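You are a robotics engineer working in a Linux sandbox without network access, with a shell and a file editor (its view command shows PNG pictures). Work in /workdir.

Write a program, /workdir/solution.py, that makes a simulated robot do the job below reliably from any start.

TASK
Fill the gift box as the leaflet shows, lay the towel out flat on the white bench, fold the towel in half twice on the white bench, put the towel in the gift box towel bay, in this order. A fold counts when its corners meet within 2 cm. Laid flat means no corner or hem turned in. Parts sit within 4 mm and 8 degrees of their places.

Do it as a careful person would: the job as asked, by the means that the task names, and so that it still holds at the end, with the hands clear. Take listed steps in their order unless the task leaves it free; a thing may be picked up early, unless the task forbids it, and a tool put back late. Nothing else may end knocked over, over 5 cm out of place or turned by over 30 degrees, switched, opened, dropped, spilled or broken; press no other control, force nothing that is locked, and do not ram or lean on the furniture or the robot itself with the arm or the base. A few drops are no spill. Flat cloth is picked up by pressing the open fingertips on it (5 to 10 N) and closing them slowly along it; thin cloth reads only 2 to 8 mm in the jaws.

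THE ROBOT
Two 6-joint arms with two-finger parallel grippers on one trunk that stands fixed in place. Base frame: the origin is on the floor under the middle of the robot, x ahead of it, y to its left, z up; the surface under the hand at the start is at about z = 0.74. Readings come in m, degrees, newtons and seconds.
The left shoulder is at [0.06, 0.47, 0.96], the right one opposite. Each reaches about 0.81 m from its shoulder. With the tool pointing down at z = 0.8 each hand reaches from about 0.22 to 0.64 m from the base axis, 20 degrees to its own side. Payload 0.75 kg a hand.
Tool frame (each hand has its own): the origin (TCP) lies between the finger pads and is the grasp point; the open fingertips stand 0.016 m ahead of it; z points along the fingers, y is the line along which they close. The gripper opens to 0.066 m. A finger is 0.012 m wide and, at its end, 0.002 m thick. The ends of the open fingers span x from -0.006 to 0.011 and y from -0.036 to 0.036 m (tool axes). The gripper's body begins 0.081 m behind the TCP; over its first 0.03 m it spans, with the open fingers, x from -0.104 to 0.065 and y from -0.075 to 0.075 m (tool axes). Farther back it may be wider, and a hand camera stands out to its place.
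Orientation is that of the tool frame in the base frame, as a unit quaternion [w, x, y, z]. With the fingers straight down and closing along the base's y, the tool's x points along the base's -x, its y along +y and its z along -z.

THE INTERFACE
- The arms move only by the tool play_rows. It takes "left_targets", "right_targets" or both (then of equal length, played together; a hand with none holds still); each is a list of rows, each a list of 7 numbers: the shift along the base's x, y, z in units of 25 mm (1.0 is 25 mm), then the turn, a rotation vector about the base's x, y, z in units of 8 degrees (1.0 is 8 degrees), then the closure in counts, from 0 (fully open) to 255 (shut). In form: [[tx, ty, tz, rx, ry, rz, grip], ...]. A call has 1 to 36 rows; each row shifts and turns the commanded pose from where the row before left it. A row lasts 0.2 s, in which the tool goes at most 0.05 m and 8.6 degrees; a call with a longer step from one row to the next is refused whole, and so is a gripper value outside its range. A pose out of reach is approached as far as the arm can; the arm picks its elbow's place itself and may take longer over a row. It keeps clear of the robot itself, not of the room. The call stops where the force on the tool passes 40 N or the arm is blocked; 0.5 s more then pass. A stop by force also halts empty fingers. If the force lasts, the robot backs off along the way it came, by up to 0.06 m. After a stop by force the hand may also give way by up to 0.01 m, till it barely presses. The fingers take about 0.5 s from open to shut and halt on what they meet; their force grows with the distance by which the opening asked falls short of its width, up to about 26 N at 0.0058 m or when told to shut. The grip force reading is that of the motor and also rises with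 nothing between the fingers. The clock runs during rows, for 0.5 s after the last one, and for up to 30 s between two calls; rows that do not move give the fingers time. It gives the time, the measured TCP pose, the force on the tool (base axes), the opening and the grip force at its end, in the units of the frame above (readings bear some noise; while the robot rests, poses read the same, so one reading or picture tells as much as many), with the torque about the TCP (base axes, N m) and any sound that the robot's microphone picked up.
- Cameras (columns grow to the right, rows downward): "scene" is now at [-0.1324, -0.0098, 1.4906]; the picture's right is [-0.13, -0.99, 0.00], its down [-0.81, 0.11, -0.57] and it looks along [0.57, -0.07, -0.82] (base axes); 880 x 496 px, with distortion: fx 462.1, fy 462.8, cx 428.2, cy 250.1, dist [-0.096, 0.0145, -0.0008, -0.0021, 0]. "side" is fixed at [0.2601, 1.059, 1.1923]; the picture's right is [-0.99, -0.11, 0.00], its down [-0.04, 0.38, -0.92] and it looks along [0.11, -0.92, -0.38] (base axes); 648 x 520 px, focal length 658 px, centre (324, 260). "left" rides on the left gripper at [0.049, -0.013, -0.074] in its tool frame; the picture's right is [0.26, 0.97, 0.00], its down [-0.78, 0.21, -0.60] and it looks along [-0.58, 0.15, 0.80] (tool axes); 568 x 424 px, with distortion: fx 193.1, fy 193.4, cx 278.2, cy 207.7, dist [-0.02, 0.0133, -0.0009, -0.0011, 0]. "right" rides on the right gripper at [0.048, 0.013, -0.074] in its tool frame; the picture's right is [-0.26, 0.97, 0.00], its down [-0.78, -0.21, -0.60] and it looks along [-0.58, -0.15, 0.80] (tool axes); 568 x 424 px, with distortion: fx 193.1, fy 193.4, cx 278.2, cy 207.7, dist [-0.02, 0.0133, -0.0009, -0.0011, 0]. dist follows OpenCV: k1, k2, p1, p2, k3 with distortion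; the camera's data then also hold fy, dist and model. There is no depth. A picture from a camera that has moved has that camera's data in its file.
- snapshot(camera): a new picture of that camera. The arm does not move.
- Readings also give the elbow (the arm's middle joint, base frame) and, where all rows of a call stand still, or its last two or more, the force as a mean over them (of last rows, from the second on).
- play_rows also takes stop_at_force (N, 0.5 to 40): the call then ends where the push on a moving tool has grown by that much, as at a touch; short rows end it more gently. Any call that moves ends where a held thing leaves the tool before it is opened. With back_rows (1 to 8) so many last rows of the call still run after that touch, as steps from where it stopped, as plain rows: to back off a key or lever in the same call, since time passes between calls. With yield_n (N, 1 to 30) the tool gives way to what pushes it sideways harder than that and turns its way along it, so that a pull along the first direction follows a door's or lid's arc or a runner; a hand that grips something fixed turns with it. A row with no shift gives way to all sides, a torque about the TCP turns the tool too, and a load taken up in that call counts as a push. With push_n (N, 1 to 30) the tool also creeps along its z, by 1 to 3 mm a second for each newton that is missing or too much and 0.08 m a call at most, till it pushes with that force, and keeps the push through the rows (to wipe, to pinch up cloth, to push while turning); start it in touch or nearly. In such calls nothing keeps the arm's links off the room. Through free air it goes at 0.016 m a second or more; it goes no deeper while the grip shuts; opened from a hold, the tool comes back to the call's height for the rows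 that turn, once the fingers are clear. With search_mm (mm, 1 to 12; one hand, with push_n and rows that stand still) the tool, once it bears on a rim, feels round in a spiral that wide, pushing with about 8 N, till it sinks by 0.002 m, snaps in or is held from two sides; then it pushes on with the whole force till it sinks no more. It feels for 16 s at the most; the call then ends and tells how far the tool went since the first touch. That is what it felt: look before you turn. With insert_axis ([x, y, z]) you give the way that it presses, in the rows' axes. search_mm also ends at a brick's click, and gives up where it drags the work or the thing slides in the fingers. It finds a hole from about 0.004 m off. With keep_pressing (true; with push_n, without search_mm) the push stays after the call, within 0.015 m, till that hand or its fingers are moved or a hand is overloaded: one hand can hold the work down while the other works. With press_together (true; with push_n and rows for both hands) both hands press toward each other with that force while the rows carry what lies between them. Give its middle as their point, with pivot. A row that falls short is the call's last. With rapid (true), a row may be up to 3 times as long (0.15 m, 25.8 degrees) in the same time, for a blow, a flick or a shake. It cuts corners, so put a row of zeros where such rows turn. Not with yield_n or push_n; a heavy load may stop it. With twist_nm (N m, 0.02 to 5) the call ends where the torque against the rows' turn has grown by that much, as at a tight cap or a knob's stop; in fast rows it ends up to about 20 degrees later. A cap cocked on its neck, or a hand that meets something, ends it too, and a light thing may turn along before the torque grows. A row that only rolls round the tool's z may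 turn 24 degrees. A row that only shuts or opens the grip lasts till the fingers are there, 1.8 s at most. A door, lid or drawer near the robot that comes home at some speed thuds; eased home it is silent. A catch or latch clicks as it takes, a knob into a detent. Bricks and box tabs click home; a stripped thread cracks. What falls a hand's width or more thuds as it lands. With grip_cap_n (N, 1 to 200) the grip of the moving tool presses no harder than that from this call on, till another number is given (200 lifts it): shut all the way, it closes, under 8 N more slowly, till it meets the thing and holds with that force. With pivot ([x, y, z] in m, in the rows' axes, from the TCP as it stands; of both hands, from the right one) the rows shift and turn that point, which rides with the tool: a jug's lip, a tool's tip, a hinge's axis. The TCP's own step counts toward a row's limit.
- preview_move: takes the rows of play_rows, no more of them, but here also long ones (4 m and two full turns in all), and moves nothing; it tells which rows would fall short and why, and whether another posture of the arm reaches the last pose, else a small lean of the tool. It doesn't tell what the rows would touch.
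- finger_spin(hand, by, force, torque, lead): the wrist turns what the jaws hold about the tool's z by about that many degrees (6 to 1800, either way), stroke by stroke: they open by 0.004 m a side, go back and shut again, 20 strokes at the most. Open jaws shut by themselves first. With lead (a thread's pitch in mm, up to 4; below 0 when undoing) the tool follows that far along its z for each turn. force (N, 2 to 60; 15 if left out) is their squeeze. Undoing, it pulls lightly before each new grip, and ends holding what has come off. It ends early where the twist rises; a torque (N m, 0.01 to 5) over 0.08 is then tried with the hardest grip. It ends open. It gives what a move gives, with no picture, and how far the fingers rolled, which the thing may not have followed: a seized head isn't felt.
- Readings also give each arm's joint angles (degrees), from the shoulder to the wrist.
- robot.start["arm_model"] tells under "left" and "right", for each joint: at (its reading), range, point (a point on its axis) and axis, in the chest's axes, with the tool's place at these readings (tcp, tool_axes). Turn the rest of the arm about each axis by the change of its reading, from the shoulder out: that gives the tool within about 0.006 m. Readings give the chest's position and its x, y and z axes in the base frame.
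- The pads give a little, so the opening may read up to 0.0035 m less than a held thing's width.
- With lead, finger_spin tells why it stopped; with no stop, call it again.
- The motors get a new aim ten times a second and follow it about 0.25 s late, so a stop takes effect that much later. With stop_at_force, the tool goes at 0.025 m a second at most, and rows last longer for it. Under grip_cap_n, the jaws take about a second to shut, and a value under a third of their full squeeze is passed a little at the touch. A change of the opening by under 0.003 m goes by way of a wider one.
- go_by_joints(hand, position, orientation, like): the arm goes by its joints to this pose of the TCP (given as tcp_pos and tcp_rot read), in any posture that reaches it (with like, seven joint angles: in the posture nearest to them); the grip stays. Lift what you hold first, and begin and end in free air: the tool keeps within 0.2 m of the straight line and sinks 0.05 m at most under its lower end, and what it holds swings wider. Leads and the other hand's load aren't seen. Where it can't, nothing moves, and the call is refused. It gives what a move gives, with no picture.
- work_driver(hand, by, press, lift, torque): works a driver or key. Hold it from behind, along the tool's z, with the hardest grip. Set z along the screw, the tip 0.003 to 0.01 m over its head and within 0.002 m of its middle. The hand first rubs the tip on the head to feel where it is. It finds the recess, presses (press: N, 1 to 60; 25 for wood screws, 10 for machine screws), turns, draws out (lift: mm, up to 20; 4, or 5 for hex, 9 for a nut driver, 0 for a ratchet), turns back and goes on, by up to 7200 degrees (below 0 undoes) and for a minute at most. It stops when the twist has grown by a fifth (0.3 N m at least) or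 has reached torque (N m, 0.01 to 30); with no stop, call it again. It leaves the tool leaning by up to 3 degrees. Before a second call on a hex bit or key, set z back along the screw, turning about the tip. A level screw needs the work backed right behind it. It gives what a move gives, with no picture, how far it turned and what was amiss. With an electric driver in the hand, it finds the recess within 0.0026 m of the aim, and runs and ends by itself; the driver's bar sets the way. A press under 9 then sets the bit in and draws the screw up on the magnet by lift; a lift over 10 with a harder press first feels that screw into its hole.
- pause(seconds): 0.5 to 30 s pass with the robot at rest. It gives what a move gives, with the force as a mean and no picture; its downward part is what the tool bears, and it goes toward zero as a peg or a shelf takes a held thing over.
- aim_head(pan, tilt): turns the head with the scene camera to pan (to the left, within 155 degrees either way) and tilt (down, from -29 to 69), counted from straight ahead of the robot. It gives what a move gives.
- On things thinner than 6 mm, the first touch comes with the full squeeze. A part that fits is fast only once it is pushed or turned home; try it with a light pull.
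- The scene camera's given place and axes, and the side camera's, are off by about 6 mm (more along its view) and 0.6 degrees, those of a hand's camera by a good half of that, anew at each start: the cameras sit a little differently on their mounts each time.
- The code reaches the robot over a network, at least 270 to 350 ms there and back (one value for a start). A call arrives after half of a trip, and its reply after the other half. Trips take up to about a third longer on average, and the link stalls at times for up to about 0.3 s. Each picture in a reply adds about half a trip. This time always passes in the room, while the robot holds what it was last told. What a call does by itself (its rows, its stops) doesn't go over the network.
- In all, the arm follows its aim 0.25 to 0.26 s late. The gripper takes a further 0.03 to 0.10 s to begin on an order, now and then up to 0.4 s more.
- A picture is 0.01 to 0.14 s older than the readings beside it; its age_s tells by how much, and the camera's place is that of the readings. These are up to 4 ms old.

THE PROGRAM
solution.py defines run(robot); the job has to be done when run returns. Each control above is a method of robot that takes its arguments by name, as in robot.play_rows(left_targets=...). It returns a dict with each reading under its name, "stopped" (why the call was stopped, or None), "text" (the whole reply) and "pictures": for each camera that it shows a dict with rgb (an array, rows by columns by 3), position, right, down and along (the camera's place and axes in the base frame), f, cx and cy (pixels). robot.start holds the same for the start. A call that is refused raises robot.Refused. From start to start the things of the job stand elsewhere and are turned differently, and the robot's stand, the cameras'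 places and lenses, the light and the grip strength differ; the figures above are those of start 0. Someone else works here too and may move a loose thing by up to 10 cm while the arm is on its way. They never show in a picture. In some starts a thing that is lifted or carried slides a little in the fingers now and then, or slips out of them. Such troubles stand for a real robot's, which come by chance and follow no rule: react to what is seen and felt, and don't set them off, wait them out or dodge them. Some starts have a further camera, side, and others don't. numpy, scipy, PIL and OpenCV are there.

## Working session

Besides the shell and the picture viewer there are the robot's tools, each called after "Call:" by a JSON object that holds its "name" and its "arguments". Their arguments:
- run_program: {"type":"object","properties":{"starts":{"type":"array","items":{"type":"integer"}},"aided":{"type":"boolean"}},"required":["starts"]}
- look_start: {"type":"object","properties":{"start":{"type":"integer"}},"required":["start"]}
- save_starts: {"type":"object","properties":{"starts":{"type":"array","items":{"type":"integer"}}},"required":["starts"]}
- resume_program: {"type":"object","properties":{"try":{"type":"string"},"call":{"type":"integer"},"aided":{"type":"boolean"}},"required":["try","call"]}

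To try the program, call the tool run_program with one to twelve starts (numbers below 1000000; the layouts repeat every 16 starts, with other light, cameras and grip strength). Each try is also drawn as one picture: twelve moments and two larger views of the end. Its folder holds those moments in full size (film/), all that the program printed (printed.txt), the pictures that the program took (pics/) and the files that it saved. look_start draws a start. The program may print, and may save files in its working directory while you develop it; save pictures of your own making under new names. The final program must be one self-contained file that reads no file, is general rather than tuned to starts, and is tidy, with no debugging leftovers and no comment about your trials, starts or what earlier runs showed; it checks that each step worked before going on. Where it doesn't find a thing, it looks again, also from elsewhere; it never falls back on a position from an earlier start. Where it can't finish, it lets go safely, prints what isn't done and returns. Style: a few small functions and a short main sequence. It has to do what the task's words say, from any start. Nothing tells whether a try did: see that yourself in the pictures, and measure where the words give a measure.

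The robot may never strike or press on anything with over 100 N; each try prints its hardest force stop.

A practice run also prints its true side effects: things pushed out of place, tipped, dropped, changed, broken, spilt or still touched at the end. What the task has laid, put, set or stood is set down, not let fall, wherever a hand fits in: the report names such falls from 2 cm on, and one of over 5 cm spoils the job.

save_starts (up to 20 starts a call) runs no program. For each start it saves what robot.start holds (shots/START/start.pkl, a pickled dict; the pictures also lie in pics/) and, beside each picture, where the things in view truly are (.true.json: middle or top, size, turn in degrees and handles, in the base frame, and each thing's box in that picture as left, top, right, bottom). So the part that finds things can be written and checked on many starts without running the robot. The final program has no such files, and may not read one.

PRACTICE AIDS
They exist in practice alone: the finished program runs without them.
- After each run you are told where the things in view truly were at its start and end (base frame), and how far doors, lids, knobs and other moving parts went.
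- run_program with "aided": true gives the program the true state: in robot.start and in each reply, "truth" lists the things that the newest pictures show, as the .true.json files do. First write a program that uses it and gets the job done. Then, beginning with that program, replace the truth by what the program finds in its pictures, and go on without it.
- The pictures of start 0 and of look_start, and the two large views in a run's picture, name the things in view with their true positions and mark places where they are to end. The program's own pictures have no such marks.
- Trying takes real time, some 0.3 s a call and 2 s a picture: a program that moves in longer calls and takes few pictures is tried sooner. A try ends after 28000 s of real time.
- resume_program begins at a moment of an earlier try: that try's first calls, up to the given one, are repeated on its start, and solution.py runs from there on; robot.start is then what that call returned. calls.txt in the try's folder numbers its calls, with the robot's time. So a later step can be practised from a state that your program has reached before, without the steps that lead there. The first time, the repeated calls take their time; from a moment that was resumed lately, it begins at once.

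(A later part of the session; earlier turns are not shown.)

```bash
cd /workdir; cat src/00_head.py src/05_job.py src/10_geometry.py src/40_robot.py
```

```text
"""Fills the gift box, lays the towel flat, folds it twice and puts it in the box's towel bay."""
import functools
import itertools
import math
from dataclasses import dataclass, field

import cv2
import numpy as np
from scipy.optimize import least_squares
from scipy.spatial.transform import Rotation

# ---------------------------------------------------------------- the things of the job

BENCH = 0.74
BOX_HALF, BOX_HEIGHT, BOX_WALL = (0.165, 0.133), 0.036, 0.0035
BOX_FLOOR, INSERT_TOP, DIVIDER = 0.005, 0.024, (0.0215, 0.026)
BAY_MIDDLE = np.array([-0.07, 0.0, BOX_FLOOR])
TRAY_HALF, TRAY_HEIGHT = (0.135, 0.105), 0.022
TOWEL_LENGTH, TOWEL_WIDTH, LAYER = 0.432, 0.25, 0.0028
BOX_COLOUR, TRAY_COLOUR, TOWEL_COLOUR = (1, 14, 0.38), (34, 7, 0.45), (186, 18, 0.22)


@dataclass(frozen=True)
class Kind:
    """A part: its step in the leaflet, colour, sections (radius, from, to), the height it is held at, and its pocket."""
    step: int
    name: str
    colour: tuple
    sections: tuple
    held_at: float
    pocket: tuple

    @property
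    def radius(self):
        return self.sections[0][0]

    @property
    def height(self):
        return self.sections[-1][2]


BOTTLE = ((0.015, 0.0, 0.058), (0.0105, 0.066, 0.082))
LEAFLET = (  # the pockets are given in the box's axes, x from the towel bay toward the pockets
    Kind(2, "body wash bottle", (131, 25, 0.22), BOTTLE, 0.052, (0.130, 0.031)),
    Kind(2, "shampoo bottle", (212, 12, 0.36), BOTTLE, 0.052, (0.130, 0.093)),
    Kind(3, "bath oil bottle", (46, 7, 0.40), BOTTLE, 0.052, (0.130, -0.093)),
    Kind(3, "lotion bottle", (341, 11, 0.20), BOTTLE, 0.052, (0.130, -0.031)),
    Kind(4, "candle tin", (25, 5.5, 0.50), ((0.023, 0.0, 0.042),), 0.034, (0.062, -0.085)),
    Kind(4, "hand cream jar", None, ((0.021, 0.0, 0.046),), 0.036, (0.062, 0.0)),
    Kind(4, "bath salt jar", (261, 20, 0.25), ((0.021, 0.0, 0.052),), 0.042, (0.062, 0.085)),
)
CANDLE = LEAFLET[4]
POCKET_DEPTH, POCKET_PLAY, FOOT_ROUNDING = INSERT_TOP - BOX_FLOOR, 0.001, 0.0017


class Trouble(Exception):
    """A step could not be done."""


# ---------------------------------------------------------------- geometry of the arms

SIDE = {"left": 1.0, "right": -1.0}
UPPER_ARM, UPPER_ARM_BEND, FOREARM, WRIST_TO_TCP = 0.30594, 11.31, 0.3, 0.2
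JOINT_RANGE = np.array([[-170, 170], [-95, 67.5], [14, 168], [-160, 160], [-98, 120], [-168, 168]])
FLANGE = np.array([[0, 0, 1.0], [0, 1, 0], [-1, 0, 0]])
UP = np.array([0, 0, 1.0])


def rot(axis, degrees):
    c, s = math.cos(math.radians(degrees)), math.sin(math.radians(degrees))
    if axis == "x":
        return np.array([[1, 0, 0], [0, c, -s], [0, s, c]])
    if axis == "y":
        return np.array([[c, 0, s], [0, 1, 0], [-s, 0, c]])
    return np.array([[c, -s, 0], [s, c, 0], [0, 0, 1]])


def turned(rotvec_degrees):
    return cv2.Rodrigues(np.radians(np.asarray(rotvec_degrees, float)))[0]


def turn_between(a, b):
    """The rotation vector, in degrees and base axes, that takes orientation a to b."""
    return np.degrees(Rotation.from_matrix(b @ a.T).as_rotvec())


def unit(v):
    return v / np.maximum(np.linalg.norm(v, axis=-1, keepdims=True), 1e-12)


def length(v):
    return float(np.linalg.norm(v))


def bearing(v):
    return math.degrees(math.atan2(v[1], v[0]))


def wrap(degrees, period=360):
    return (degrees + period / 2) % period - period / 2


def at(xy, z):
    return np.array([xy[0], xy[1], z], float)


def tool(heading, lean=0.0, roll=0.0):
    """Fingers down, leaning toward `heading`; with no roll they close level and across it."""
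    return rot("z", heading) @ rot("y", -lean) @ np.diag([-1.0, 1, -1]) @ rot("z", roll)


def shoulder(hand):
    return np.array([0.06, 0.47 * SIDE[hand], 0.96])


def forward(hand, q):
    """The tool's position and orientation at the six joint angles q."""
    mirror = -SIDE[hand]
    waist = rot("z", mirror * q[0])
    elbow = shoulder(hand) + UPPER_ARM * (waist @ rot("y", q[1] + UPPER_ARM_BEND))[:, 2]
    forearm = waist @ rot("y", q[1] + q[2] - 90)
    flange = forearm @ rot("x", mirror * q[3]) @ rot("y", q[4]) @ rot("x", mirror * q[5])
    return elbow + FOREARM * forearm[:, 0] + WRIST_TO_TCP * flange[:, 0], flange @ FLANGE


def inverse(hand, position, orientation):
    """The joint angles for a tool pose; a pose too far away gives the stretched arm."""
    mirror = -SIDE[hand]
    wrist = position - WRIST_TO_TCP * orientation[:, 2] - shoulder(hand)
    span = min(length(wrist), UPPER_ARM + FOREARM - 1e-6)
    at_shoulder = math.acos((UPPER_ARM ** 2 + span ** 2 - FOREARM ** 2) / (2 * UPPER_ARM * span))
    at_elbow = math.acos((UPPER_ARM ** 2 + FOREARM ** 2 - span ** 2) / (2 * UPPER_ARM * FOREARM))
    lift = math.degrees(math.atan2(length(wrist[:2]), wrist[2]) - at_shoulder) - UPPER_ARM_BEND
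    elbow = 180 - math.degrees(at_elbow) + UPPER_ARM_BEND
    w = (rot("z", bearing(wrist)) @ rot("y", lift + elbow - 90)).T @ orientation @ FLANGE.T
    twist, roll = bearing((-w[2, 0], w[1, 0])), bearing((w[0, 2], w[0, 1]))
    bend = math.degrees(math.acos(max(-1.0, min(1.0, w[0, 0]))))
    if abs(twist) > 90:
        twist, bend, roll = wrap(twist + 180), -bend, wrap(roll + 180)
    return np.array([mirror * bearing(wrist), lift, elbow, mirror * twist, bend, mirror * roll])


def joint_margin(hand, position, orientation):
    """Degrees left to the nearest joint limit; below zero, the pose is out of reach."""
    q = inverse(hand, position, orientation)
    return min((q - JOINT_RANGE[:, 0]).min(), (JOINT_RANGE[:, 1] - q).min())


# ---------------------------------------------------------------- moving the robot

FULL_GAP, FINGERTIP, PAD_MIDDLE = 0.066, 0.016, 0.003
GRIPPER_BODY = np.array([*itertools.product((-0.04, 0.04), (-0.075, 0.075), [-0.081]), (0.066, 0, -0.07),
                         (-0.104, 0, -0.081), (-0.02, 0, -0.2), (0.02, 0, -0.2)])
PARKED = {"left": Frame(np.array([0.25, 0.62, 1.02]), tool(30)), "right": Frame(np.array([0.24, -0.66, 1.02]), tool(-30))}


class Arm:
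    """One arm: its last readings, and the errors of its joints' zeros and of its camera's mount."""

    def __init__(self, hand, reply):
        self.hand, self.closure = hand, 0
        self.offsets, self.mount, self.aim = np.zeros(6), np.zeros(6), None
        self.read(reply)
        self.seen_from_camera = Frame(*View(reply["pictures"][hand]).given).relate(self.reading)

    def read(self, reply):
        w, x, y, z = reply[self.hand + "_tcp_rot"]
        self.reading = Frame(np.array(reply[self.hand + "_tcp_pos"]), Rotation.from_quat([x, y, z, w]).as_matrix())
        self.joints = np.delete(reply[self.hand + "_joint angles"], 2)
        self.gap, self.force = reply[self.hand + "_finger_gap"], np.array(reply[self.hand + "_force"])

    def corrected(self, read, joints, mount=np.zeros(6)):
        """Where a frame that rides on the gripper truly is."""
        (p, r), (true_p, true_r) = forward(self.hand, joints), forward(self.hand, joints + self.offsets)
        return Frame(true_p + true_r @ (r.T @ (read.origin - p) + mount[:3]), true_r @ turned(mount[3:]) @ r.T @ read.axes)

    @property
    def pose(self):
        return self.corrected(self.reading, self.joints)

    def solve(self, pose, twist=0.0):
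        """The joint angles for a pose; of the wrist's two postures, the one whose twist is nearer to the given one."""
        q = inverse(self.hand, pose.origin, pose.axes)
        flipped = np.r_[q[:3], wrap(q[3] + 180), -q[4], wrap(q[5] + 180)]
        return min(q, flipped, key=lambda angles: abs(angles[3] - twist))

    def bend(self, pose):
        """By how many degrees the wrist is bent downward. When it is nearly straight, the arm follows badly."""
        q = self.solve(pose)
        return q[4] * math.cos(math.radians(q[3]))

    def reaches(self, pose, margin=0.0):
        """Whether the joints allow this pose, and the gripper's body keeps off the robot's own platform."""
        x, _, z = pose.place(GRIPPER_BODY).T
        if np.any((x < np.where(z < 0.835, 0.18, 0.148) + 0.002 * margin) & (z < 0.9)):
            return False
        return joint_margin(self.hand, pose.origin, pose.axes) > margin

    def azimuth(self, position):
        return bearing(position[:2] - shoulder(self.hand)[:2])

    def between(self, a, b, share):
        """A pose on the straight way from a to b; a wide turn goes the way that the wrist allows."""
        if length(turn_between(a.axes, b.axes)) > 100:
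            middle = Frame((a.origin + b.origin) / 2, forward(self.hand, (self.solve(a) + self.solve(b)) / 2)[1])
            a, b, share = (a, middle, 2 * share) if share < 0.5 else (middle, b, 2 * share - 1)
        return Frame(a.origin + share * (b.origin - a.origin), turned(share * turn_between(a.axes, b.axes)) @ a.axes)

    def softness(self, q):
        """Degrees by which each joint sags under the arm's weight, and by which friction lets it trail."""
        position, axes = forward(self.hand, q)
        reach = length((position - 0.15 * axes[:, 2] - shoulder(self.hand))[:2])
        return (np.array([0, 3.1 * reach - 0.33, 0.5, 0, 0.15, 0]),
                np.array([0.27, 0.27 + 1.1 * reach, 0.4, 0.1, 0.12, 0.25]))

    def aims(self, poses):
        """The joint aims from here through these poses, each led by the sag and the friction to be overcome.

        They end early where the wrist would turn over."""
        if not all(self.reaches(pose, -2.4) for pose in poses[len(poses) // 4:]):
            raise Trouble(f"a pose is out of the {self.hand} arm's reach")
        twist = self.joints[3]
        rest = self.solve(self.pose, twist) - self.offsets
        sag, band = self.softness(rest)
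        lead = 0 * band if self.aim is None else np.clip(self.aim + sag - rest, -band - 0.3, band + 0.3)
        aims = [rest + lead - sag]
        for pose in poses:
            q = self.solve(pose, twist) - self.offsets
            twist = q[3] if abs(q[4]) > 4 else twist
            if abs(twist) > (125 if pose.origin[2] > BENCH + 0.15 else 159):
                break
            sag, band = self.softness(q)
            moves = np.abs(q - rest) > 0.05
            lead, rest = np.where(moves, band * np.sign(q - rest), lead), np.where(moves, q, rest)
            aims.append(q + lead - sag)
        return aims

    def arc(self, start, goal):
        """Poses from start to goal with every joint turning evenly."""
        first = self.solve(start, self.joints[3])
        return [Frame(*forward(self.hand, q)) for q in np.linspace(first, self.solve(goal), 13)]


def in_step(ways, speed, turn_rate, settle):
    """For each arm, a pose a row along its way; all arms pass their waypoints together, and rest for `settle` rows."""
    ways = {arm: [arm.pose] + list(way) for arm, way in ways.items()}
    spans = np.max([[max(length(b.origin - a.origin) / speed, length(turn_between(a.axes, b.axes)) / turn_rate, 1e-3)
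                     for a, b in zip(way, way[1:])] for way in ways.values()], axis=0)
    steps = np.minimum(np.arange(1, math.ceil(spans.sum() / 0.2) + 2), 2)
    clock = np.cumsum(np.minimum(steps, steps[::-1]), dtype=float)
    marks = np.interp(clock / clock[-1] * spans.sum(), np.r_[0, np.cumsum(spans)], np.arange(len(spans) + 1))
    marks = np.r_[marks, [marks[-1]] * settle]
    legs = np.minimum(marks.astype(int), len(spans) - 1)
    return {arm: [arm.between(way[leg], way[leg + 1], mark - leg) for leg, mark in zip(legs, marks)]
            for arm, way in ways.items()}


def rows_through(poses, closures):
    return [[*((b.origin - a.origin) / 0.025).tolist(), *(turn_between(a.axes, b.axes) / 8).tolist(), int(closure)]
            for a, b, closure in zip(poses, poses[1:], closures)]


def fingertips(arm):
    return arm.pose.place([PAD_MIDDLE, 0, FINGERTIP])


def with_fingertips(tips, axes):
    return Frame(tips - axes @ [PAD_MIDDLE, 0, FINGERTIP], axes)


def reaching(arm, tips, axes):
    """The fingertips at `tips` with these axes, leaned away from the shoulder no more than the reach asks."""
    hinge = rot("z", arm.azimuth(tips) - 90)[:, 0]
    poses = (with_fingertips(tips, turned(lean * hinge) @ axes) for lean in range(0, 121, 3))
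    return next((pose for pose in poses if arm.reaches(pose, 2.5)), with_fingertips(tips, axes))


def raised(arm, z):
    """The tool where it is, with the fingertips no lower than z."""
    return reaching(arm, at(fingertips(arm), max(fingertips(arm)[2], z)), arm.pose.axes)


def shifted(pose, shift):
    return Frame(pose.origin + shift, pose.axes)


def at_height(pose, z):
    return Frame(at(pose.origin, z), pose.axes)


def closure_for(gap):
    return round(255 * (1 - min(max(gap / FULL_GAP, 0), 1)))


class Robot:
    """The robot in true coordinates."""

    def __init__(self, controls):
        self.controls = controls
        self.arms = {hand: Arm(hand, controls.start) for hand in SIDE}
        self.left, self.right = self.arms["left"], self.arms["right"]
        self.head_error = np.zeros(6)

    def other(self, arm):
        return self.left if arm is self.right else self.right

    def call(self, control, **arguments):
        reply = getattr(self.controls, control)(**arguments)
        for arm in self.arms.values():
            arm.read(reply)
        return reply["stopped"]

    def move(self, ways, speed=0.17, turn_rate=32.0, settle=0, gap=None, may_stop=False, **options):
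        """Takes each arm through its list of poses, all in step. With `gap`, the fingers go there on the way."""
        paths = in_step(ways, speed, turn_rate, settle)
        aims = {arm: arm.aims(poses) for arm, poses in paths.items()}
        count, plans = min(map(len, aims.values())), {}
        for arm, poses in paths.items():
            closures = np.linspace(arm.closure, arm.closure if gap is None else closure_for(gap), len(poses) + 1)
            plans[arm] = aims[arm][:count], closures[1:].round()
        stopped = count > 1 and self.play(plans, **options)
        if stopped and not may_stop:
            raise Trouble(f"the move was stopped ({stopped})")
        for arm, poses in paths.items():
            away = [length(arm.pose.origin - pose.origin) for pose in poses]
            print("  FAR", arm.hand, round(away[-1], 3), self.controls.n) if away[-1] > 0.012 else 0  # DEBUG
            if not stopped and (len(aims[arm]) == count <= len(poses) or abs(arm.joints[4]) < 8 and away[-1] > 0.012):
                bent = [k for k in range(np.argmin(away) + 1, len(poses)) if abs(arm.solve(poses[k])[4]) > 12]
                print("  STUCK", arm.hand, arm.joints, bent[:1], len(poses), self.controls.n)  # DEBUG
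                self.free_wrist(arm, poses[bent[0] if bent else -1])
                if bent:
                    return self.move({arm: paths[arm][bent[0]:] for arm in paths}, speed, turn_rate, 0, gap, may_stop)
        if not may_stop and any(length(arm.pose.origin - poses[-1].origin) > 0.035 for arm, poses in paths.items()):
            raise Trouble("an arm did not get where it was sent")

    def free_wrist(self, arm, pose):
        """Takes an arm whose wrist has stuck straight or has turned over to this pose, by its joints."""
        straightened = [arm.joints * [1, 1, 1, 1, 0.1, 1]] if abs(arm.joints[4]) > 30 else []
        for q in straightened + [arm.solve(pose) - arm.offsets]:
            position, axes = forward(arm.hand, q - arm.softness(q)[0])
            self.call("go_by_joints", hand=arm.hand, position=position.tolist(), like=np.insert(q, 2, 0).tolist(),
                      orientation=np.roll(Rotation.from_matrix(axes).as_quat(), 1).tolist())
        arm.aim = None

    def swing(self, goals, level=BENCH, **options):
        """Lifts the fingertips to the level, and takes the arms to these poses with every joint turning evenly."""
        self.move({arm: arm.arc(raised(arm, level), goal) for arm, goal in goals.items()}, **options)

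    def play(self, plans, **options):
        """Plays each arm's joint aims and closures, with overlong rows split; returns why it stopped, if it did."""
        rows = {arm: np.array(rows_through([Frame(*forward(arm.hand, q)) for q in aims], closures))
                for arm, (aims, closures) in plans.items()}
        sizes = [np.linalg.norm(table[:, :6].reshape(-1, 2, 3), axis=2) / (1.95, 1.05) for table in rows.values()]
        pieces = np.max(sizes, axis=(0, 2)).astype(int) + 1
        rows = {arm: [[*(row[:6] / count).tolist(), int(row[6])] for row, count in zip(table, pieces) for _ in range(count)]
                for arm, table in rows.items()}
        for first in range(0, pieces.sum(), 36):
            batch = {arm: table[first:first + 36] for arm, table in rows.items()}
            stopped = self.call("play_rows", **{arm.hand + "_targets": table for arm, table in batch.items()}, **options)
            for arm, table in batch.items():
                arm.closure, arm.aim = table[-1][6], arm.joints if stopped else plans[arm][0][-1]
            if stopped:
                return stopped
        return None

    def grip(self, arms, gap, rows=1, **options):
        """Takes the fingers of these arms to a gap, over so many rows."""
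        goal, targets = closure_for(gap), {}
        for arm in arms:
            closures = np.linspace(arm.closure, goal, rows + 1)[1:].round()
            targets[arm.hand + "_targets"] = [[0, 0, 0, 0, 0, 0, int(c)] for c in (*closures, goal)]
            arm.closure = goal
        return self.call("play_rows", **targets, **options)

    def settle_at(self, goals, tolerance=0.001, tries=4, **options):
        """Brings the arms to these poses as nearly as their friction allows."""
        for _ in range(tries):
            ways = {arm: [goal] for arm, goal in goals.items() if length(goal.origin - arm.pose.origin) > tolerance}
            if not ways:
                return
            self.move(ways, speed=0.06, **options)

    def travel(self, arm, goal, level, **options):
        """Up to the level, across, and down to the goal."""
        here = arm.pose
        way = [at_height(pose, max(level, pose.origin[2])) for pose in (here, goal)]
        self.move({arm: way + [goal]}, **options)

    def park(self, *arms):
        """Takes the arms up and out of the scene camera's view."""
        goals = {arm: PARKED[arm.hand] for arm in arms or self.arms.values()
                 if length(arm.pose.origin - PARKED[arm.hand].origin) > 0.03}
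        if goals:
            self.swing(goals, BENCH + 0.125, speed=0.2)

    def look(self, camera):
        """A new view. A hand's view also tells where that arm has crept to since its last readings."""
        view, arm = View(self.controls.snapshot(camera=camera)["pictures"][camera]), self.arms.get(camera)
        view.camera, view.joints = camera, arm and arm.joints
        if arm:
            arm.reading = Frame(*view.given).carry(arm.seen_from_camera)
        return self.aligned(view)

    def aligned(self, view):
        """Gives the view its camera's true place, as far as that is known."""
        if view.camera in self.arms:
            arm = self.arms[view.camera]
            camera = arm.corrected(Frame(*view.given), view.joints, arm.mount)
        else:
            camera = Frame(*view.given).moved(self.head_error)
        view.eye, view.axes = camera.origin, camera.axes
        return view


def gripper_points(hand, gap):
    """Points on the gripper's underside and flanks, in tool axes."""
    points = []
    for back in (0, 0.008, 0.018, 0.03, 0.042, 0.055, 0.07, 0.085):
        for x in (-0.003 - 0.15 * back, 0.003, 0.008 + 0.2 * back):
            for y in np.linspace(gap / 2, gap / 2 + min(0.002 + 0.43 * back, 0.035), 3):
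                points += [(x, y, FINGERTIP - back), (x, -y, FINGERTIP - back)]
    points += itertools.product(np.linspace(-0.04, 0.04, 5), np.linspace(-0.075, 0.075, 9), [-0.081])
    points += itertools.product((-0.104, -0.08, -0.06), (-0.025, 0, 0.025), [-0.081])
    points += itertools.product((-0.04, 0.04), (-0.04, 0, 0.04), (-0.12, -0.16, -0.2))
    points += itertools.product((0.038, 0.052, 0.066), -0.013 * SIDE[hand] + np.array([-0.015, 0, 0.015]), (-0.07, -0.09))
    return np.array(points)
```

```bash
cd /workdir; cat src/60_cloth.py src/62_room.py
```

```text
# ---------------------------------------------------------------- handling cloth

SCOOPS = {  # by layers: how far the fingertips start inside and outside a hem, their least and most tilt, and the push
    1: (0.022, 0.007, 13, 13, 6), 2: (0.024, 0.009, 20, 25, 6), 4: (0.053, 0.009, 10, 48, 9)}
HELD = {1: (0.00125, 0.00125), 2: (0.003, 0.0021), 4: (0.0082, 0.0074)}  # by layers: the least gap when taken, and later
RISE = 0.0035  # a layer's thickness under a pressing fingertip
EXCESS = ((-0.013, 0.018), (-0.02, 0.025), (-0.025, 0.03))  # by folds: how far a side may be off its length
FROM_UNDER = ((0.03, 0.022), (0.058, 0.042), (0.065, 0.09))  # out and up: draws a tilted finger from under a hem
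INSET = 0.025  # a single hem is held this far from its corner


def fingertips_at(xy, heading, lean, z=BENCH):
    return with_fingertips(at(xy, z), tool(heading, lean))


def least_lean(arm, places, margin=2.0):
    """The least lean with which the fingertips reach all these (place, heading); None if there is none."""
    for lean in range(0, 43, 3):
        poses = [fingertips_at(xy, heading, lean, BENCH + z) for xy, heading in places for z in (0, 0.07)]
        if all(arm.reaches(pose, margin) for pose in poses):
            return lean
    return None


def depth_in(mask):
    """For each place of the plan, how far it lies inside the mask."""
    return cv2.distanceTransform(mask.astype(np.uint8), cv2.DIST_L2, 5) * Plan.CELL


def lowest_tip_height(pose, gap):
    """How far the lowest corner of the fingertips is above the bench."""
    return pose.place(list(itertools.product((-0.002, 0.008), (-gap / 2, gap / 2), [FINGERTIP])))[:, 2].min() - BENCH


def press(robot, ways, closures, force):
    """Takes the hands along their ways and the fingers through the closures while the fingertips press down."""
    stopped = robot.call("play_rows", push_n=force, **{
        arm.hand + "_targets": rows_through(way + way[-1:] * len(closures), closures) for arm, way in ways.items()})
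    for arm in ways:
        arm.closure, arm.aim = closure_for(arm.gap) if stopped else closures[-1], None
    return not stopped


def touch_down(robot, poses, height=0.0):
    """Lowers the open fingertips at these poses till they bear on what lies there, about `height` over the bench."""
    poses = {arm: shifted(pose, (height + 0.006 - lowest_tip_height(pose, arm.gap)) * UP) for arm, pose in poses.items()}
    robot.move({arm: [shifted(pose, 0.008 * UP), pose] for arm, pose in poses.items()}, speed=0.04, may_stop=True)
    for _ in range(4):
        before = {arm: arm.pose.origin[2] for arm in poses}
        press(robot, {arm: [arm.pose] for arm in poses}, [max(arm.closure for arm in poses)] * 4, 8)
        print("  touch", [(round(1000 * lowest_tip_height(arm.pose, arm.gap), 1), arm.force[2]) for arm in poses])  # DEBUG
        if all(before[arm] - arm.pose.origin[2] < 0.0005 or arm.force[2] > 9 for arm in poses):
            return


def shut_pressing(robot, ways, gaps, force):
    """Takes the pressing fingers through these gaps, a pose for each; after a stop they press anew and go on."""
    first = 0
    for _ in range(4):
        if press(robot, {arm: way[first:] for arm, way in ways.items()}, [*map(closure_for, gaps[first:]), 255, 255], force):
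            return
        first = np.argmin(np.abs(gaps - min(arm.gap for arm in ways)))
        press(robot, {arm: [arm.pose] for arm in ways}, [closure_for(gaps[first])] * 4, 6)


def pinch(robot, arm, pose, height):
    """Presses the open fingertips on the cloth at this pose and closes them slowly along it."""
    touch_down(robot, {arm: pose}, height)
    shut_pressing(robot, {arm: [arm.pose] * 12}, np.linspace(arm.gap, 0, 12), 8)


def scoop_gaps(layers):
    span = sum(SCOOPS[layers][:2])
    return np.linspace(span, 0, int(span / 0.0035) + 1)


def scoop_way(arm, hem, inward, layers, height=0.0):
    """The tool's poses while the fingers shut from astride a hem: the inner tip stays, the outer keeps on the bench."""
    (inside, _, least, most, _), gaps = SCOOPS[layers], scoop_gaps(layers)
    tilts = np.clip(np.degrees(np.arcsin(layers * RISE / np.maximum(gaps, layers * RISE))), least, most)
    heading = arm.azimuth(hem) + wrap(bearing(inward) + 90 - arm.azimuth(hem), 180)
    for margin, more, lean in itertools.product((8 if layers > 2 else 1.5, 1.5), (0, 6, -6, 12), range(0, 37, 3)):
        way = []
        for gap, tilt in zip(gaps, tilts):
            rise = max(gap * math.sin(math.radians(tilt + more)), 0.0018 * layers + 0.001)
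            axes = turned((tilt + more) * np.cross(inward, UP)) @ tool(heading, max(lean - (tilt - tilts[0]) / 2, 0))
            way.append(with_fingertips(at(hem + inward * (inside - gap / 2), BENCH + height + rise / 2), axes))
        if arm.reaches(way[0], margin) and arm.reaches(way[-1], 1.5):
            print("  lean", lean, more, arm.solve(way[0]).round(), arm.solve(way[-1]).round()) if layers > 2 else 0  # DEBUG
            return way
    raise Trouble(f"the towel lies out of the {arm.hand} arm's reach")


def scoop(robot, hems, layers):
    """Takes hems, given as (point, inward): one fingertip pins the cloth, the other slides under its edge."""
    ways = {arm: scoop_way(arm, *hem, layers) for arm, hem in hems.items()}
    touch_down(robot, {arm: way[0] for arm, way in ways.items()})
    shut_pressing(robot, ways, scoop_gaps(layers), SCOOPS[layers][-1])
    robot.move({arm: [shifted(arm.pose, 0.022 * UP)] for arm in hems}, speed=0.06, may_stop=True)
    print("  scoop", [(arm.hand, arm.gap) for arm in hems])  # DEBUG
    return all(arm.closure == 255 and arm.gap > HELD[layers][0] for arm in hems)


def holds_cloth(arm, layers=1):
    return arm.closure == 255 and arm.gap > HELD[layers][1]


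def towel_evidence(view, hidden=False):
    """For each pixel: 1 where it shows the towel, -1 where it doesn't, 0 where something is in the way."""
    like = view.likeness(TOWEL_COLOUR)
    return (2 * like - 1) * ~(view.robot_mask & (like < 0.5) | hidden)


def fit_corner(view, guess, reach, hidden=False, swivel=18):
    """The towel's corner near the guess, a frame whose x and y run along its hems; and how fully its tip shows."""
    evidence, radius, found = towel_evidence(view, hidden), reach + 0.04, []
    steps = np.arange(-radius, radius, 0.001)
    grid = np.stack(np.meshgrid(steps, steps, [0], indexing="ij"), -1)[:, :, 0]
    away = np.linalg.norm(grid, axis=2)
    for turn in range(-swivel, swivel + 1, 3):
        frame = Frame(guess.origin, rot("z", turn) @ guess.axes)
        seen = view.sample(evidence, view.project(frame.place(grid))) * (away < radius)
        score = seen[::-1, ::-1].cumsum(0).cumsum(1)[::-1, ::-1] - 200 * away - 1e6 * (away > reach) - 0.03 * turn ** 2
        row, column = np.unravel_index(np.argmax(score), score.shape)
        tip = seen[row + 3:row + 20, column + 3:column + 20]
        found.append((score.max(), Frame(frame.place(grid[row, column]), frame.axes),
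                      np.maximum(tip, 0).sum() / max(np.abs(tip).sum(), 60)))
    return max(found, key=lambda f: f[0])[1:]


def corner_frame(place, along, across, layers=1):
    """A corner on the bench; its x is `along` one hem, its y is the level normal on the side of `across`."""
    x = unit(at(along, 0))
    y = np.cross(UP, x) * np.sign(np.cross(UP, x)[:2] @ across[:2])
    return Frame(at(place, BENCH + layers * LAYER * 0.7), np.array([x, y, UP]).T)


def grooves(view, z):
    """The part of the plan where a dark line shows on the level z, as along a hem that lies on cloth."""
    shade = cv2.GaussianBlur(Plan.of(view, np.log(np.maximum(view.colours[..., 1], 0.02)), z), (0, 0), 0.6)
    return cv2.morphologyEx(shade, cv2.MORPH_BLACKHAT, disc(3)) > 0.1


def fit_towel(view, folds, floor=0.0, hidden=False):
    """The corners of the towel, taken to be folded so many times; how fully each shows, by how much each side is
    too long, and the area that is not smooth cloth within them or is cloth outside of them.

    The corners' frames have x along its length and come in the order far left, far right, near right, near left."""
    layers, size = 2 ** folds, np.array([TOWEL_LENGTH / (1 + (folds > 1)), TOWEL_WIDTH / (1 + (folds > 0))])
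    plan = Plan.of(view, towel_evidence(view, hidden), BENCH + floor + layers * LAYER)
    middle, _ = fit_rectangle(plan, size / 2)
    axes, fits = rot("z", wrap(middle.heading + 90, 180) - 90), []
    for a, b in ((-1, 1), (1, 1), (1, -1), (-1, -1)):
        guess = corner_frame(middle.origin + axes @ at(size * (a, b) / 2, 0), -a * axes[:, 0], -b * axes[:, 1], layers)
        fits.append(fit_corner(view, shifted(guess, floor * UP), 0.025, hidden))
    corners, fills = zip(*fits)
    places = np.array([corner.origin for corner in corners])
    inside = Plan.area(places)
    astray = ((plan < 0) & (depth_in(inside) > 0.012) | (plan > 0) & grown(inside, 30) & ~grown(inside, 6)
              | (plan > 0) & grooves(view, BENCH + floor + layers * LAYER) & (depth_in(inside) > 0.024)).sum()
    excess = np.linalg.norm(places - np.roll(places, -1, 0), axis=1) - np.tile(size, 2)
    print("  corners", places[:, :2].round(3).tolist(), [round(float(f), 2) for f in fills], astray, (excess * 1000).round())  # DEBUG
    print("  truth", robot_truth())  # DEBUG
    return corners, fills, excess, astray * Plan.CELL ** 2


def towel_corners(view, folds, floor=0.0, hidden=False):
    """The corners of the towel if it lies as a smooth rectangle, folded so many times; else None."""
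    (corners, fills, excess, astray), (least, most) = fit_towel(view, folds, floor, hidden), EXCESS[folds]
    return corners if min(fills) > 0.75 and astray <= 0.0001 and least <= excess.min() and excess.max() <= most else None


def see_corner(robot, arm, guess, layers=1):
    """Finds a corner anew with this hand's camera. A thick stack's outline tells little of its direction."""
    reach = 0.03
    corner, fill = fit_corner(robot.look(arm.hand), guess, reach, swivel=18 if layers < 4 else 0)
    print("  corner", arm.hand, ((corner.origin - guess.origin) * 1000).round(), round(float(fill), 2), robot.controls.near(corner.origin))  # DEBUG
    if fill < 0.5 or length(corner.origin - guess.origin) > reach - 0.002:
        raise Trouble("a corner of the towel is not where it was seen")
    return corner


def take_hems(robot, corners, inset, layers):
    """Has each arm scoop the hem that runs along its corner's x, `inset` from that corner."""
    def hems():
        return {arm: (corner.place([inset, 0, 0]), corner.axes[:, 1]) for arm, corner in corners.items()}

    for _ in range(3):
        hover = {arm: scoop_way(arm, *hem, layers, 0.034 + 0.003 * layers)[0] for arm, hem in hems().items()}
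        level = np.clip(max(arm.pose.origin[2] for arm in corners), BENCH + 0.1, BENCH + 0.18)
        robot.move({arm: [reaching(arm, at(pose.origin, level), pose.axes), pose] for arm, pose in hover.items()},
                   settle=1, gap=sum(SCOOPS[layers][:2]))
        corners = {arm: see_corner(robot, arm, corner, layers) for arm, corner in corners.items()}
        if scoop(robot, hems(), layers):
            return corners
        robot.move({arm: [shifted(arm.pose, -0.014 * UP)] for arm in corners}, speed=0.06, may_stop=True)
        let_go(robot, {arm: -inward for arm, (_, inward) in hems().items()}, 0.026, FROM_UNDER)
    raise Trouble("the fingers keep missing the towel's hem")


def check_hold(arms, layers=1):
    if not all(holds_cloth(arm, layers) for arm in arms):
        raise Trouble("the towel slipped out of the fingers")


def let_go(robot, ways, gap=0.032, path=((0.008, 0.012), (0.01, 0.05))):
    """Opens the fingers, and takes the hands out and up along a path, off the way that each hem falls."""
    robot.grip(ways, gap, rows=2)
    robot.move({arm: [reaching(arm, fingertips(arm) + out * way + up * UP, arm.pose.axes) for out, up in path]
                for arm, way in ways.items()}, speed=0.06, may_stop=True)


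# ---------------------------------------------------------------- making room for the towel

def towel_site(bench, least=-0.06):
    """Where the flat towel's near right corner is to lie: in reach of both hands, and well clear of the box."""
    near, grid = max(0.285, bench.front + 0.025), Plan.grid()
    taken = grown(Plan.area(block_hull(bench.box, BOX_HALF, 0)), 16)
    for hull in bench.hulls():
        taken |= grown(Plan.area(hull), 32)
    beside = taken & (grid[..., 0] > near - 0.02) & (grid[..., 0] < near + TOWEL_WIDTH + 0.01)
    return np.array([near, grid[beside][:, 1].max(initial=least), BENCH])


def heap_grips(robot, bench):
    """Arms and poses with which to take hold of an outer part of the towel, off any rim; the best first."""
    grid, heights = Plan.grid(), bench.heights(towel=False)
    rims = cv2.morphologyEx(heights, cv2.MORPH_GRADIENT, disc(1)) > 0.01
    off_rim, obstacles = np.minimum(depth_in(~rims), 0.03), Obstacles(heights * (heights > TRAY_HEIGHT))
    middle, options = grid[bench.towel].mean(0), []
    for arm, turn in itertools.product(robot.arms.values(), range(-60, 61, 15)):
        heading = arm.azimuth(middle) + turn
        across = np.round(0.025 / Plan.CELL * rot("z", heading)[:2, 1]).astype(int)
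        clear, cloth = (np.minimum.reduce([np.roll(plan, side * across, (0, 1)) for side in (-1, 0, 1)])
                        for plan in (off_rim, np.minimum(depth_in(bench.towel), 0.016)))
        worth = (1.5 * cloth + clear + 0.1 * np.linalg.norm(grid - middle, axis=2) - ~bench.towel
                 - 0.3 * np.maximum(np.linalg.norm(grid - shoulder(arm.hand)[:2], axis=2), 0.55))
        for xy, best in itertools.islice(peaks(worth, 16), 4):
            lean = least_lean(arm, [(xy, heading)])
            pose = None if lean is None else fingertips_at(xy, heading, lean, BENCH + 0.008)
            if pose and best > -0.9 and obstacles.room(pose.place(gripper_points(arm.hand, 0.06))):
                options.append((best - abs(turn) / 20000, arm, pose))
    return [option[1:] for option in sorted(options, key=lambda option: -option[0])]


def take_heap(robot, bench):
    """Grips the towel anywhere and lifts it a little; returns the arm that holds it."""
    missed = []
    for _ in range(5):
        survey(robot, bench)
        grips = heap_grips(robot, bench) if bench.towel.any() else []
        grips = [grip for grip in grips if all(length(grip[1].origin - place) > 0.03 for place in missed)]
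        if not grips:
            break
        arm, pose = grips[0]
        robot.travel(arm, shifted(pose, 0.07 * UP), BENCH + 0.15, settle=1, gap=0.06)
        view = robot.look(arm.hand)
        spot = pose.place([PAD_MIDDLE, 0, FINGERTIP]) + 0.012 * ring(12)
        if view.sample(towel_evidence(view), view.project(spot)).sum() < 0:
            continue
        pinch(robot, arm, pose, 0.008)
        robot.move({arm: [reaching(arm, fingertips(arm) + 0.12 * UP, pose.axes)]}, speed=0.1)
        print("  heap", arm.hand, pose.origin, arm.gap)  # DEBUG
        if holds_cloth(arm):
            return arm
        missed.append(pose.origin)
    raise Trouble("the towel could not be taken hold of")


def put_down(robot, bench, arm):
    """Lowers the towel that this hand holds onto the free part of the bench, and lets go."""
    spot = towel_site(bench) + [0.11, 0.12, 0]
    way = [reaching(arm, at(spot, BENCH + z), tool(arm.azimuth(spot))) for z in (0.36, 0.2, 0.04)]
    robot.swing({arm: way[0]}, BENCH + 0.34, speed=0.14)
    robot.move({arm: way[1:]}, speed=0.14, may_stop=True)
    robot.grip([arm], FULL_GAP)


def tray_grip(tray):
    return fingertips_at(tray.place([0.003 - TRAY_HALF[0], 0, 0]), tray.heading - 90, 0, BENCH + 0.008)


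def slide_tray(robot, bench, goal, tolerance):
    """Takes the tray by its near rim and slides it to the goal."""
    arm = robot.left
    for _ in range(3):
        if length(bench.tray.origin - goal.origin) < tolerance and abs(wrap(bench.tray.heading - goal.heading, 180)) < 10:
            return
        grip = tray_grip(bench.tray)
        robot.travel(arm, reaching(arm, at(grip.origin, BENCH + 0.07), grip.axes), BENCH + 0.12, settle=1, gap=0.04)
        seen = find_tray(robot.look(arm.hand))
        print("  tray", seen and (seen.origin - bench.tray.origin, seen.heading - bench.tray.heading))  # DEBUG
        if seen and length(seen.origin - bench.tray.origin) < 0.04:
            robot.move({arm: [shifted(tray_grip(seen), 0.03 * UP), tray_grip(seen)]}, speed=0.06)
            robot.grip([arm], 0.0, rows=3)
            print("  tray gap", arm.gap)  # DEBUG
            robot.move({arm: [shifted(tray_grip(goal), 0.001 * UP)]}, speed=0.08, turn_rate=15)
            robot.grip([arm], 0.03)
            robot.move({arm: [reaching(arm, fingertips(arm) + 0.05 * UP, arm.pose.axes)]}, speed=0.1)
        survey(robot, bench)
    raise Trouble("the tray could not be slid to its place")


def tray_siding(robot, bench):
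    """A place for the tray behind the part of the bench that the towel needs."""
    left_edge = Plan.grid()[bench.area & (np.abs(Plan.grid()[..., 0] - bench.front - 0.4) < 0.05)][:, 1].max()
    y = min(left_edge - 0.125, shoulder("left")[1])
    places = [level_frame((bench.front + depth + TRAY_HALF[0], y)) for depth in np.arange(0.405, 0.3, -0.005)]
    return next((place for place in places if robot.left.reaches(shifted(tray_grip(place), 0.03 * UP), 1.0)), places[-1])


def make_room(robot, bench):
    """Takes the towel off its tray, and slides the tray to the back of the bench."""
    for _ in range(4):
        survey(robot, bench)
        if bench.tray is None:
            return
        if not (bench.towel & grown(bench.tray_area(), 6)).any():
            bench.tray_home = bench.tray_home or bench.tray
            return slide_tray(robot, bench, tray_siding(robot, bench), 0.04)
        put_down(robot, bench, take_heap(robot, bench))
    raise Trouble("the towel could not be taken off the tray")
```

```bash
cd /workdir; cat src/65_hang.py src/70_spread.py; ls runs | tail -3; ls runs/064*/ ; cat runs/064*/printed.txt | cut -c1-250
```

```text
# ---------------------------------------------------------------- finding the towel's corners in the air

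HANGING_PLACE = np.array([0.39, 0.04, 1.43])
LEAST_DIAGONAL = 0.415  # between two hands that hold opposite corners, once the lower one has eased off


def pointing(arm, position, lean, turn=0.0):
    """The tool at this position, leaning away from its shoulder, or by `turn` to the side of that."""
    return Frame(np.array(position, float), tool(arm.azimuth(np.array(position)) + turn * SIDE[arm.hand], lean))


def steepest(arm, position):
    """The tool at this position, as nearly upright as the arm allows."""
    poses = [pointing(arm, position, lean) for lean in range(0, 121, 5)]
    return next((pose for pose in poses if arm.reaches(pose, 4)), poses[-1])


def outline_gaps(view, points):
    """How far each point lies outside the towel's outline in this view, and whether the view can tell."""
    teal = opened(view.likeness(TOWEL_COLOUR) > 0.4, 1)
    pixels, away = view.project(points), np.linalg.norm(points - view.eye, axis=1)
    gaps = view.sample(cv2.distanceTransform((~teal).astype(np.uint8), cv2.DIST_L2, 5), pixels) * away / view.lens[0, 0]
    shown = (view.sample(view.robot_mask & ~teal, pixels, 1.0) < 0.5) & ((points - view.eye) @ view.axes[:, 2] > 0.02)
    doubt = 0.02 * np.maximum(away - 0.12, 0)
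    return np.maximum(gaps - doubt, 0) * shown, shown


def lowest_tip(views, grip):
    """The lowest point of the towel that hangs from `grip`, carved out of its outlines; None if there is none."""
    low, high = grip - [0.15, 0.15, 0.58], grip + [0.15, 0.15, -0.08]
    for step in (0.006, 0.0015):
        points = np.stack(np.meshgrid(*(np.arange(a, b, step) for a, b in zip(low, high))), -1).reshape(-1, 3)
        gaps, shown = zip(*(outline_gaps(view, points) for view in views))
        cost = points[:, 2] + 3 * np.linalg.norm(gaps, axis=0)
        cost[(np.sum(shown, 0) < max(len(views) - 1, 2)) | (np.max(gaps, 0) > 0.01)] = np.inf
        if np.isinf(cost.min()):
            return None
        tip = points[cost < cost.min() + step].mean(0) if step < 0.002 else points[np.argmin(cost)]
        low, high = tip - 0.018, tip + 0.018
    return tip


def rough_tip(view, grip):
    """The towel's lowest point in the scene camera's view, taken to hang plumb; None if nothing hangs there."""
    plumb = grip - np.arange(0.05, 0.6, 0.005)[:, None] * UP
    rows = plumb[:, None] + np.arange(-0.12, 0.12, 0.003)[:, None] * [0, 1, 0]
    covered = (view.sample(view.likeness(TOWEL_COLOUR), view.project(rows)) > 0.5).sum(1) > 1
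    return plumb[covered][-1] if covered.sum() > 5 else None


def tip_width(view, tip):
    """How many millimetres wide the towel shows in this view a little above its tip."""
    line = tip + 0.025 * UP + np.arange(-0.05, 0.05, 0.001)[:, None] * unit(np.cross(tip - view.eye, UP))
    return view.sample(view.likeness(TOWEL_COLOUR), view.project(line)).sum()


def look_at_tip(robot, arm, holder):
    """Looks at the hanging towel's lowest tip from two sides; returns it, the views and the side nearer to edge on.

    A high tip is first lowered, as a level tool up there would have its wrist straight."""
    for _ in range(2):
        views, grip = [robot.look("scene")], holder.pose.origin
        tip = rough_tip(views[0], grip)
        if tip is None:
            raise Trouble("the towel slipped out of the fingers")
        if tip[2] < 1.11 or grip[2] < HANGING_PLACE[2] - 0.04:
            break
        robot.move({holder: [steepest(holder, at(HANGING_PLACE, max(grip[2] + 1.06 - tip[2], 1.2)))]}, speed=0.1, settle=4)
    for turn in (-28, 25):
        way = rot("z", arm.azimuth(grip) + turn * SIDE[arm.hand])[:, 0]
        robot.swing({arm: pointing(arm, at(grip - 0.16 * way, max(tip[2] + 0.02, BENCH + 0.18)), 72)}, gap=FULL_GAP)
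        views.append(robot.look(arm.hand))
        found = lowest_tip(views, grip)
        tip = tip if found is None else found
        print("  tip", found, robot.controls.near(tip))  # DEBUG
    print("  widths", [tip_width(view, tip) for view in views[1:]])  # DEBUG
    return tip, views, -1 if tip_width(views[1], tip) < tip_width(views[2], tip) else 1


def take_lowest_tip(robot, arm, holder, misses):
    """Has the arm grip the lowest tip of the towel that the holder hangs up; tells whether it did.

    After each miss it comes from another side and grips higher. The wrist turns aside only while the tool is level."""
    def behind(back, turn):
        pose = pointing(arm, tip + (0.014 + 0.004 * misses) * UP, 92, turn)
        return shifted(pose, -back * pose.axes[:, 2])

    tip, views, side = look_at_tip(robot, arm, holder)
    grip = holder.pose.origin
    turns = [turn for turn in side * (1, -1, 0)[misses % 3] * np.array([30, 15, 0])
             if arm.reaches(behind(0.12, turn), 3) and arm.reaches(behind(-0.02, turn), 3)]
    if not turns:
        raise Trouble(f"the towel's lowest corner hangs out of the {arm.hand} arm's reach")
    for way in ((0.12, 0), (0.09, turns[0])), ((0.035, turns[0]),):
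        robot.move({arm: [behind(*step) for step in way]}, speed=0.1)
        views.append(robot.look(arm.hand))
        found = lowest_tip(views, grip)
        tip = tip if found is None else found
        print("  tip", found, robot.controls.near(tip))  # DEBUG
    robot.move({arm: [behind(-0.011 if misses else -0.006, turns[0])]}, speed=0.05)
    robot.grip([arm], 0.0, rows=4)
    print("  took", arm.gap, round(length(grip - arm.pose.origin), 3), turns[0], arm.joints, robot.other(arm).gap)  # DEBUG
    if holds_cloth(arm):
        robot.move({arm: [pointing(arm, arm.pose.origin + 0.015 * UP, 92)]})
        return holds_cloth(arm)
    robot.grip([arm], FULL_GAP)
    robot.move({arm: [behind(0.08, turns[0]), behind(0.12, 0)]}, speed=0.1)
    return False


def hand_over(robot, giver, taker):
    """Lets the towel go with one hand, and hangs it up with the other."""
    level = max(taker.pose.origin[2], 1.14)
    robot.move({taker: [pointing(taker, (0.39, 0.04 + 0.04 * SIDE[taker.hand], level), 60)],
                giver: [pointing(giver, (0.39, 0.04 + 0.06 * SIDE[giver.hand], level), 60)]}, speed=0.14)
    robot.grip([giver], FULL_GAP)
    away = pointing(giver, (0.33, 0.04 + 0.22 * SIDE[giver.hand], level + 0.03), 40)
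    robot.move({giver: [away, away], taker: [taker.pose, steepest(taker, HANGING_PLACE)]}, speed=0.14, settle=4)


def take_diagonal(robot, holder):
    """Goes from any grip on the towel to one by two opposite corners: the lowest tip is always a corner."""
    robot.move({holder: [steepest(holder, at(HANGING_PLACE, z)) for z in (1.1, HANGING_PLACE[2])]}, speed=0.14, settle=4)
    for handovers in range(5):
        taker = robot.other(holder)
        if not any(take_lowest_tip(robot, taker, holder, misses) for misses in range(5)):
            break
        if handovers and length(holder.pose.origin - taker.pose.origin) > LEAST_DIAGONAL:
            return
        hand_over(robot, holder, taker)
        holder = taker
    raise Trouble("two opposite corners of the towel could not be found")


# ---------------------------------------------------------------- laying the towel out

TIP_INSET = 0.008  # a corner that is held by its tip is held this far in, along either hem


def lay_diagonal(robot, site):
    """Stretches the towel between its two held corners and trails it down, the other two toward the robot."""
    diagonal = math.hypot(TOWEL_LENGTH, TOWEL_WIDTH)
    middle = site[1] + diagonal / 2 - 0.015
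    robot.move({arm: [pointing(arm, (0.36, 0.08 + 0.14 * SIDE[arm.hand], 1.16), 50)] for arm in robot.arms.values()},
               speed=0.14)
    for steps in ((-0.055, 0.29),), ((0.175, 0.045), (0.195, 0.012)):
        robot.move({arm: [reaching(arm, np.array([site[0] + x, middle + (diagonal / 2 - 0.007) * SIDE[arm.hand], BENCH + z]),
                                   tool(-58 * SIDE[arm.hand], 20)) for x, z in steps] for arm in robot.arms.values()},
                   speed=0.13, settle=2)
        check_hold(robot.arms.values())


def hem_line(view, ear):
    """How plainly the long hem of this ear runs on over the other layer, as a dark line."""
    shade = np.log(np.maximum(view.colours[..., 1], 0.02))
    along, across = np.arange(0.17, 0.29, 0.002), np.arange(-0.05, 0.05, 0.001)
    points = ear.place(np.stack(np.meshgrid(along, across, [0.002], indexing="ij"), -1)[:, :, 0])
    strip, cloth = view.sample(shade, view.project(points)), view.sample(towel_evidence(view), view.project(points))
    groove = np.minimum(np.roll(strip, 5, 1), np.roll(strip, -5, 1)) - strip
    groove = np.clip(groove, -0.1, 0.1) * (np.minimum(np.roll(cloth, 9, 1), np.roll(cloth, -9, 1)) > 0.5)
    rows = np.arange(len(along))
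    return max(groove[rows, np.linspace(first, first + drift, len(rows)).round().astype(int)].mean()
               for first in range(28, 73) for drift in range(-22, 23))


def upper_ear(robot):
    """Of the two free corners of the diagonally laid towel, the one of the upper layer, with the arm on its side."""
    view, ears = robot.look("scene"), []
    cloth = blobs(opened(Plan.of(view, towel_evidence(view), BENCH + LAYER) > 0, 2))
    places = Plan.places(pixels_of(cloth[0])) if cloth else np.zeros((0, 2))
    for arm, other in itertools.permutations(robot.arms.values()):
        own, opposite = fingertips(arm)[:2], fingertips(other)[:2]
        side = places[(places[:, 1] - (own[1] + opposite[1]) / 2) * SIDE[arm.hand] > 0.04]
        if len(side):
            tip = side[np.argmin(side[:, 0])]
            ear, fill = fit_corner(view, corner_frame(tip, opposite - tip, own - tip), 0.025)
            ears.append((hem_line(view, ear), fill, arm, ear))
            print("  ear", arm.hand, ear.origin, round(ear.heading), round(float(fill), 2), round(float(ears[-1][0]), 3), robot.controls.near(ear.origin))  # DEBUG
    whole = [ear for ear in ears if ear[1] > 0.85]
    if whole and (max(ear[0] for ear in whole) > 0.02 or len(whole) == 1 and max(ear[0] for ear in ears) < 0.02):
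        return max(whole, key=lambda ear: ear[0])[2:]
    return None


def lay_by_hem(robot, site, insets):
    """Lifts the towel by the long hem that both hands hold, and trails it down toward the robot."""
    def way(arm, steps):
        y = site[1] + TOWEL_LENGTH / 2 + (TOWEL_LENGTH / 2 + 0.003 - insets[arm]) * SIDE[arm.hand]
        axes = tool((-50 if insets[arm] == TIP_INSET else -75) * SIDE[arm.hand], 12)
        return [reaching(arm, np.array([site[0] + x, y, BENCH + z]), axes) for x, z in steps]

    for steps in ((0.15, 0.32), (0.33, 0.32)), ((0.315, 0.265), (0.235, 0.225), (0.16, 0.16), (0.04, 0.045), (0.018, 0.014)):
        robot.move({arm: way(arm, steps) for arm in insets}, speed=0.13, settle=3)
        check_hold(insets)
    let_go(robot, dict.fromkeys(insets, np.array([-1.0, 0, 0])), 0.04)


def near_hem(robot, view):
    """The near corners, by arm, of a towel that lies nearly open with its near hem straight; else None."""
    corners, fills, excess, astray = fit_towel(view, 0)
    if min(fills[2:]) > 0.9 and abs(excess[2]) < 0.012 and excess.min() > -0.06 and astray < 0.004:
        return {robot.right: corners[2], robot.left: corners[3]}
    return None


def spread_towel(robot, bench, _):
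    """Lays the towel out flat: anew by its near hem if little is amiss, else by way of its diagonal."""
    make_room(robot, bench)
    site = towel_site(bench)
    hem = not bench.laid_anew and near_hem(robot, bench.view)
    bench.laid_anew = bool(hem)
    if hem:
        take_hems(robot, hem, INSET, 1)
        return lay_by_hem(robot, site, dict.fromkeys(hem, INSET))
    checkpoint(robot, bench, "room")  # DEBUG
    take_diagonal(robot, take_heap(robot, bench))
    checkpoint(robot, bench, "diag")  # DEBUG
    for _ in range(3):
        lay_diagonal(robot, site)
        checkpoint(robot, bench, "crown")  # DEBUG
        if found := upper_ear(robot):
            break
    else:
        raise Trouble("the towel's upper corner is not to be seen")
    arm, ear = found
    let_go(robot, {arm: np.array([0, SIDE[arm.hand], 0])}, 0.04)
    take_hems(robot, {arm: ear}, INSET, 1)
    lay_by_hem(robot, site, {other: INSET if other is arm else TIP_INSET for other in robot.arms.values()})


062_start31
063_start18
064_start18
calls.txt
film
film.png
log.pkl
pics
printed.txt
solution.py
v0376_scene.png
v0378_right.png
v0383_right.png
v0386_scene.png
v0388_right.png
v0391_right.png
v0393_scene.png
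views.pkl
   [376 scene]
  corners [[0.475, 0.25], [0.474, 0.028], [0.329, 0.036], [0.333, 0.247]] [1.0, 0.95, 1.0, 0.99] 0 [ 7. 20. -5. 18.]
  truth ([[0.464, 0.034, 0.743], [0.465, 0.03, 0.749], [0.465, 0.023, 0.755], [0.463, 0.039, 0.769]], 0.27)
RES before (16.1, 26.5)
  lean 6 0 [55. 59. 43.  2. 64. 58.] [48. 53. 70. 61. 32.  5.]
   [378 right]
  corner right [-0. -3.  0.] 0.9 corner 1 off [ 9. -5. -1.] (z [0.743 0.749 0.755 0.769])
  lean 12 0 [57. 59. 52. -5. 52. 64.] [48. 58. 69. 68. 30. -3.]
  touch [(np.float64(3.1), np.float64(13.6))]
  FAR right 0.016 382
  scoop [('right', 0.0129)]
   [383 right]
   towel [[0.457, 0.057, 0.748], [0.459, 0.051, 0.752], [0.463, 0.038, 0.776], [0.463, 0.061, 0.789]] 0.25 gaps 0.0316 0.0129
RES 0.0129 [[-37.0, -20.0, -13.0], [-39.0, -21.0, -20.0], [-44.0, -12.0, -46.0], [-42.0, 13.0, -38.0]]
  FAR right 0.014 384
  ways [(np.float64(0.23), [1.0, -0.1], [-0.45, 0.07, -0.89]), (np.float64(0.28), [1.0, -0.1], [-0.5, 0.11, -0.86]), (np.float64(0.55), [1.0, -0.1], [-0.31, 0.05, -0.95])]
  FAR right 0.013 385
   [386 scene]
   towel [[0.383, -0.274, 1.062], [0.384, -0.272, 1.074], [0.372, -0.261, 1.099], [0.351, -0.259, 1.091]] 0.08 gaps 0.0316 0.0101
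RES 0.0101 [[-22.0, -24.0, -7.0], [-25.0, -24.0, -19.0], [-34.0, -10.0, -43.0], [-33.0, 11.0, -35.0]]
   [388 right]
   towel [[0.541, -0.295, 0.764], [0.547, -0.293, 0.773], [0.546, -0.284, 0.801], [0.524, -0.283, 0.804]] 0.23 gaps 0.0316 0.0101
RES [[-108.0, 90.0, 24.0], [-111.0, 96.0, 33.0], [-120.0, 94.0, 61.0], [-118.0, 72.0, 64.0]]
   [391 right]
   towel [[0.591, -0.288, 0.787], [0.596, -0.287, 0.798], [0.601, -0.293, 0.806], [0.578, -0.282, 0.813]] 0.24 gaps 0.0316 0.0241
RES [[-122.0, 139.0, 47.0], [-124.0, 144.0, 58.0], [-119.0, 149.0, 66.0], [-127.0, 125.0, 73.0]]
   [393 scene]
  corners [[0.407, -0.229], [0.647, -0.305], [0.589, -0.433], [0.375, -0.352]] [1.0, 1.0, 0.74, 1.0] 8 [36. 15. 13.  2.]
  truth ([[0.591, -0.288, 0.787], [0.596, -0.287, 0.798], [0.601, -0.293, 0.806], [0.578, -0.282, 0.813]], 0.24)
RES False (25.5, 29.7) [[-123.0, 139.0, 47.0], [-124.0, 144.0, 58.0], [-119.0, 149.0, 66.0], [-127.0, 125.0, 73.0]]
end t=739.7 real=112

                                                                                                                                                                                                                                                          
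```

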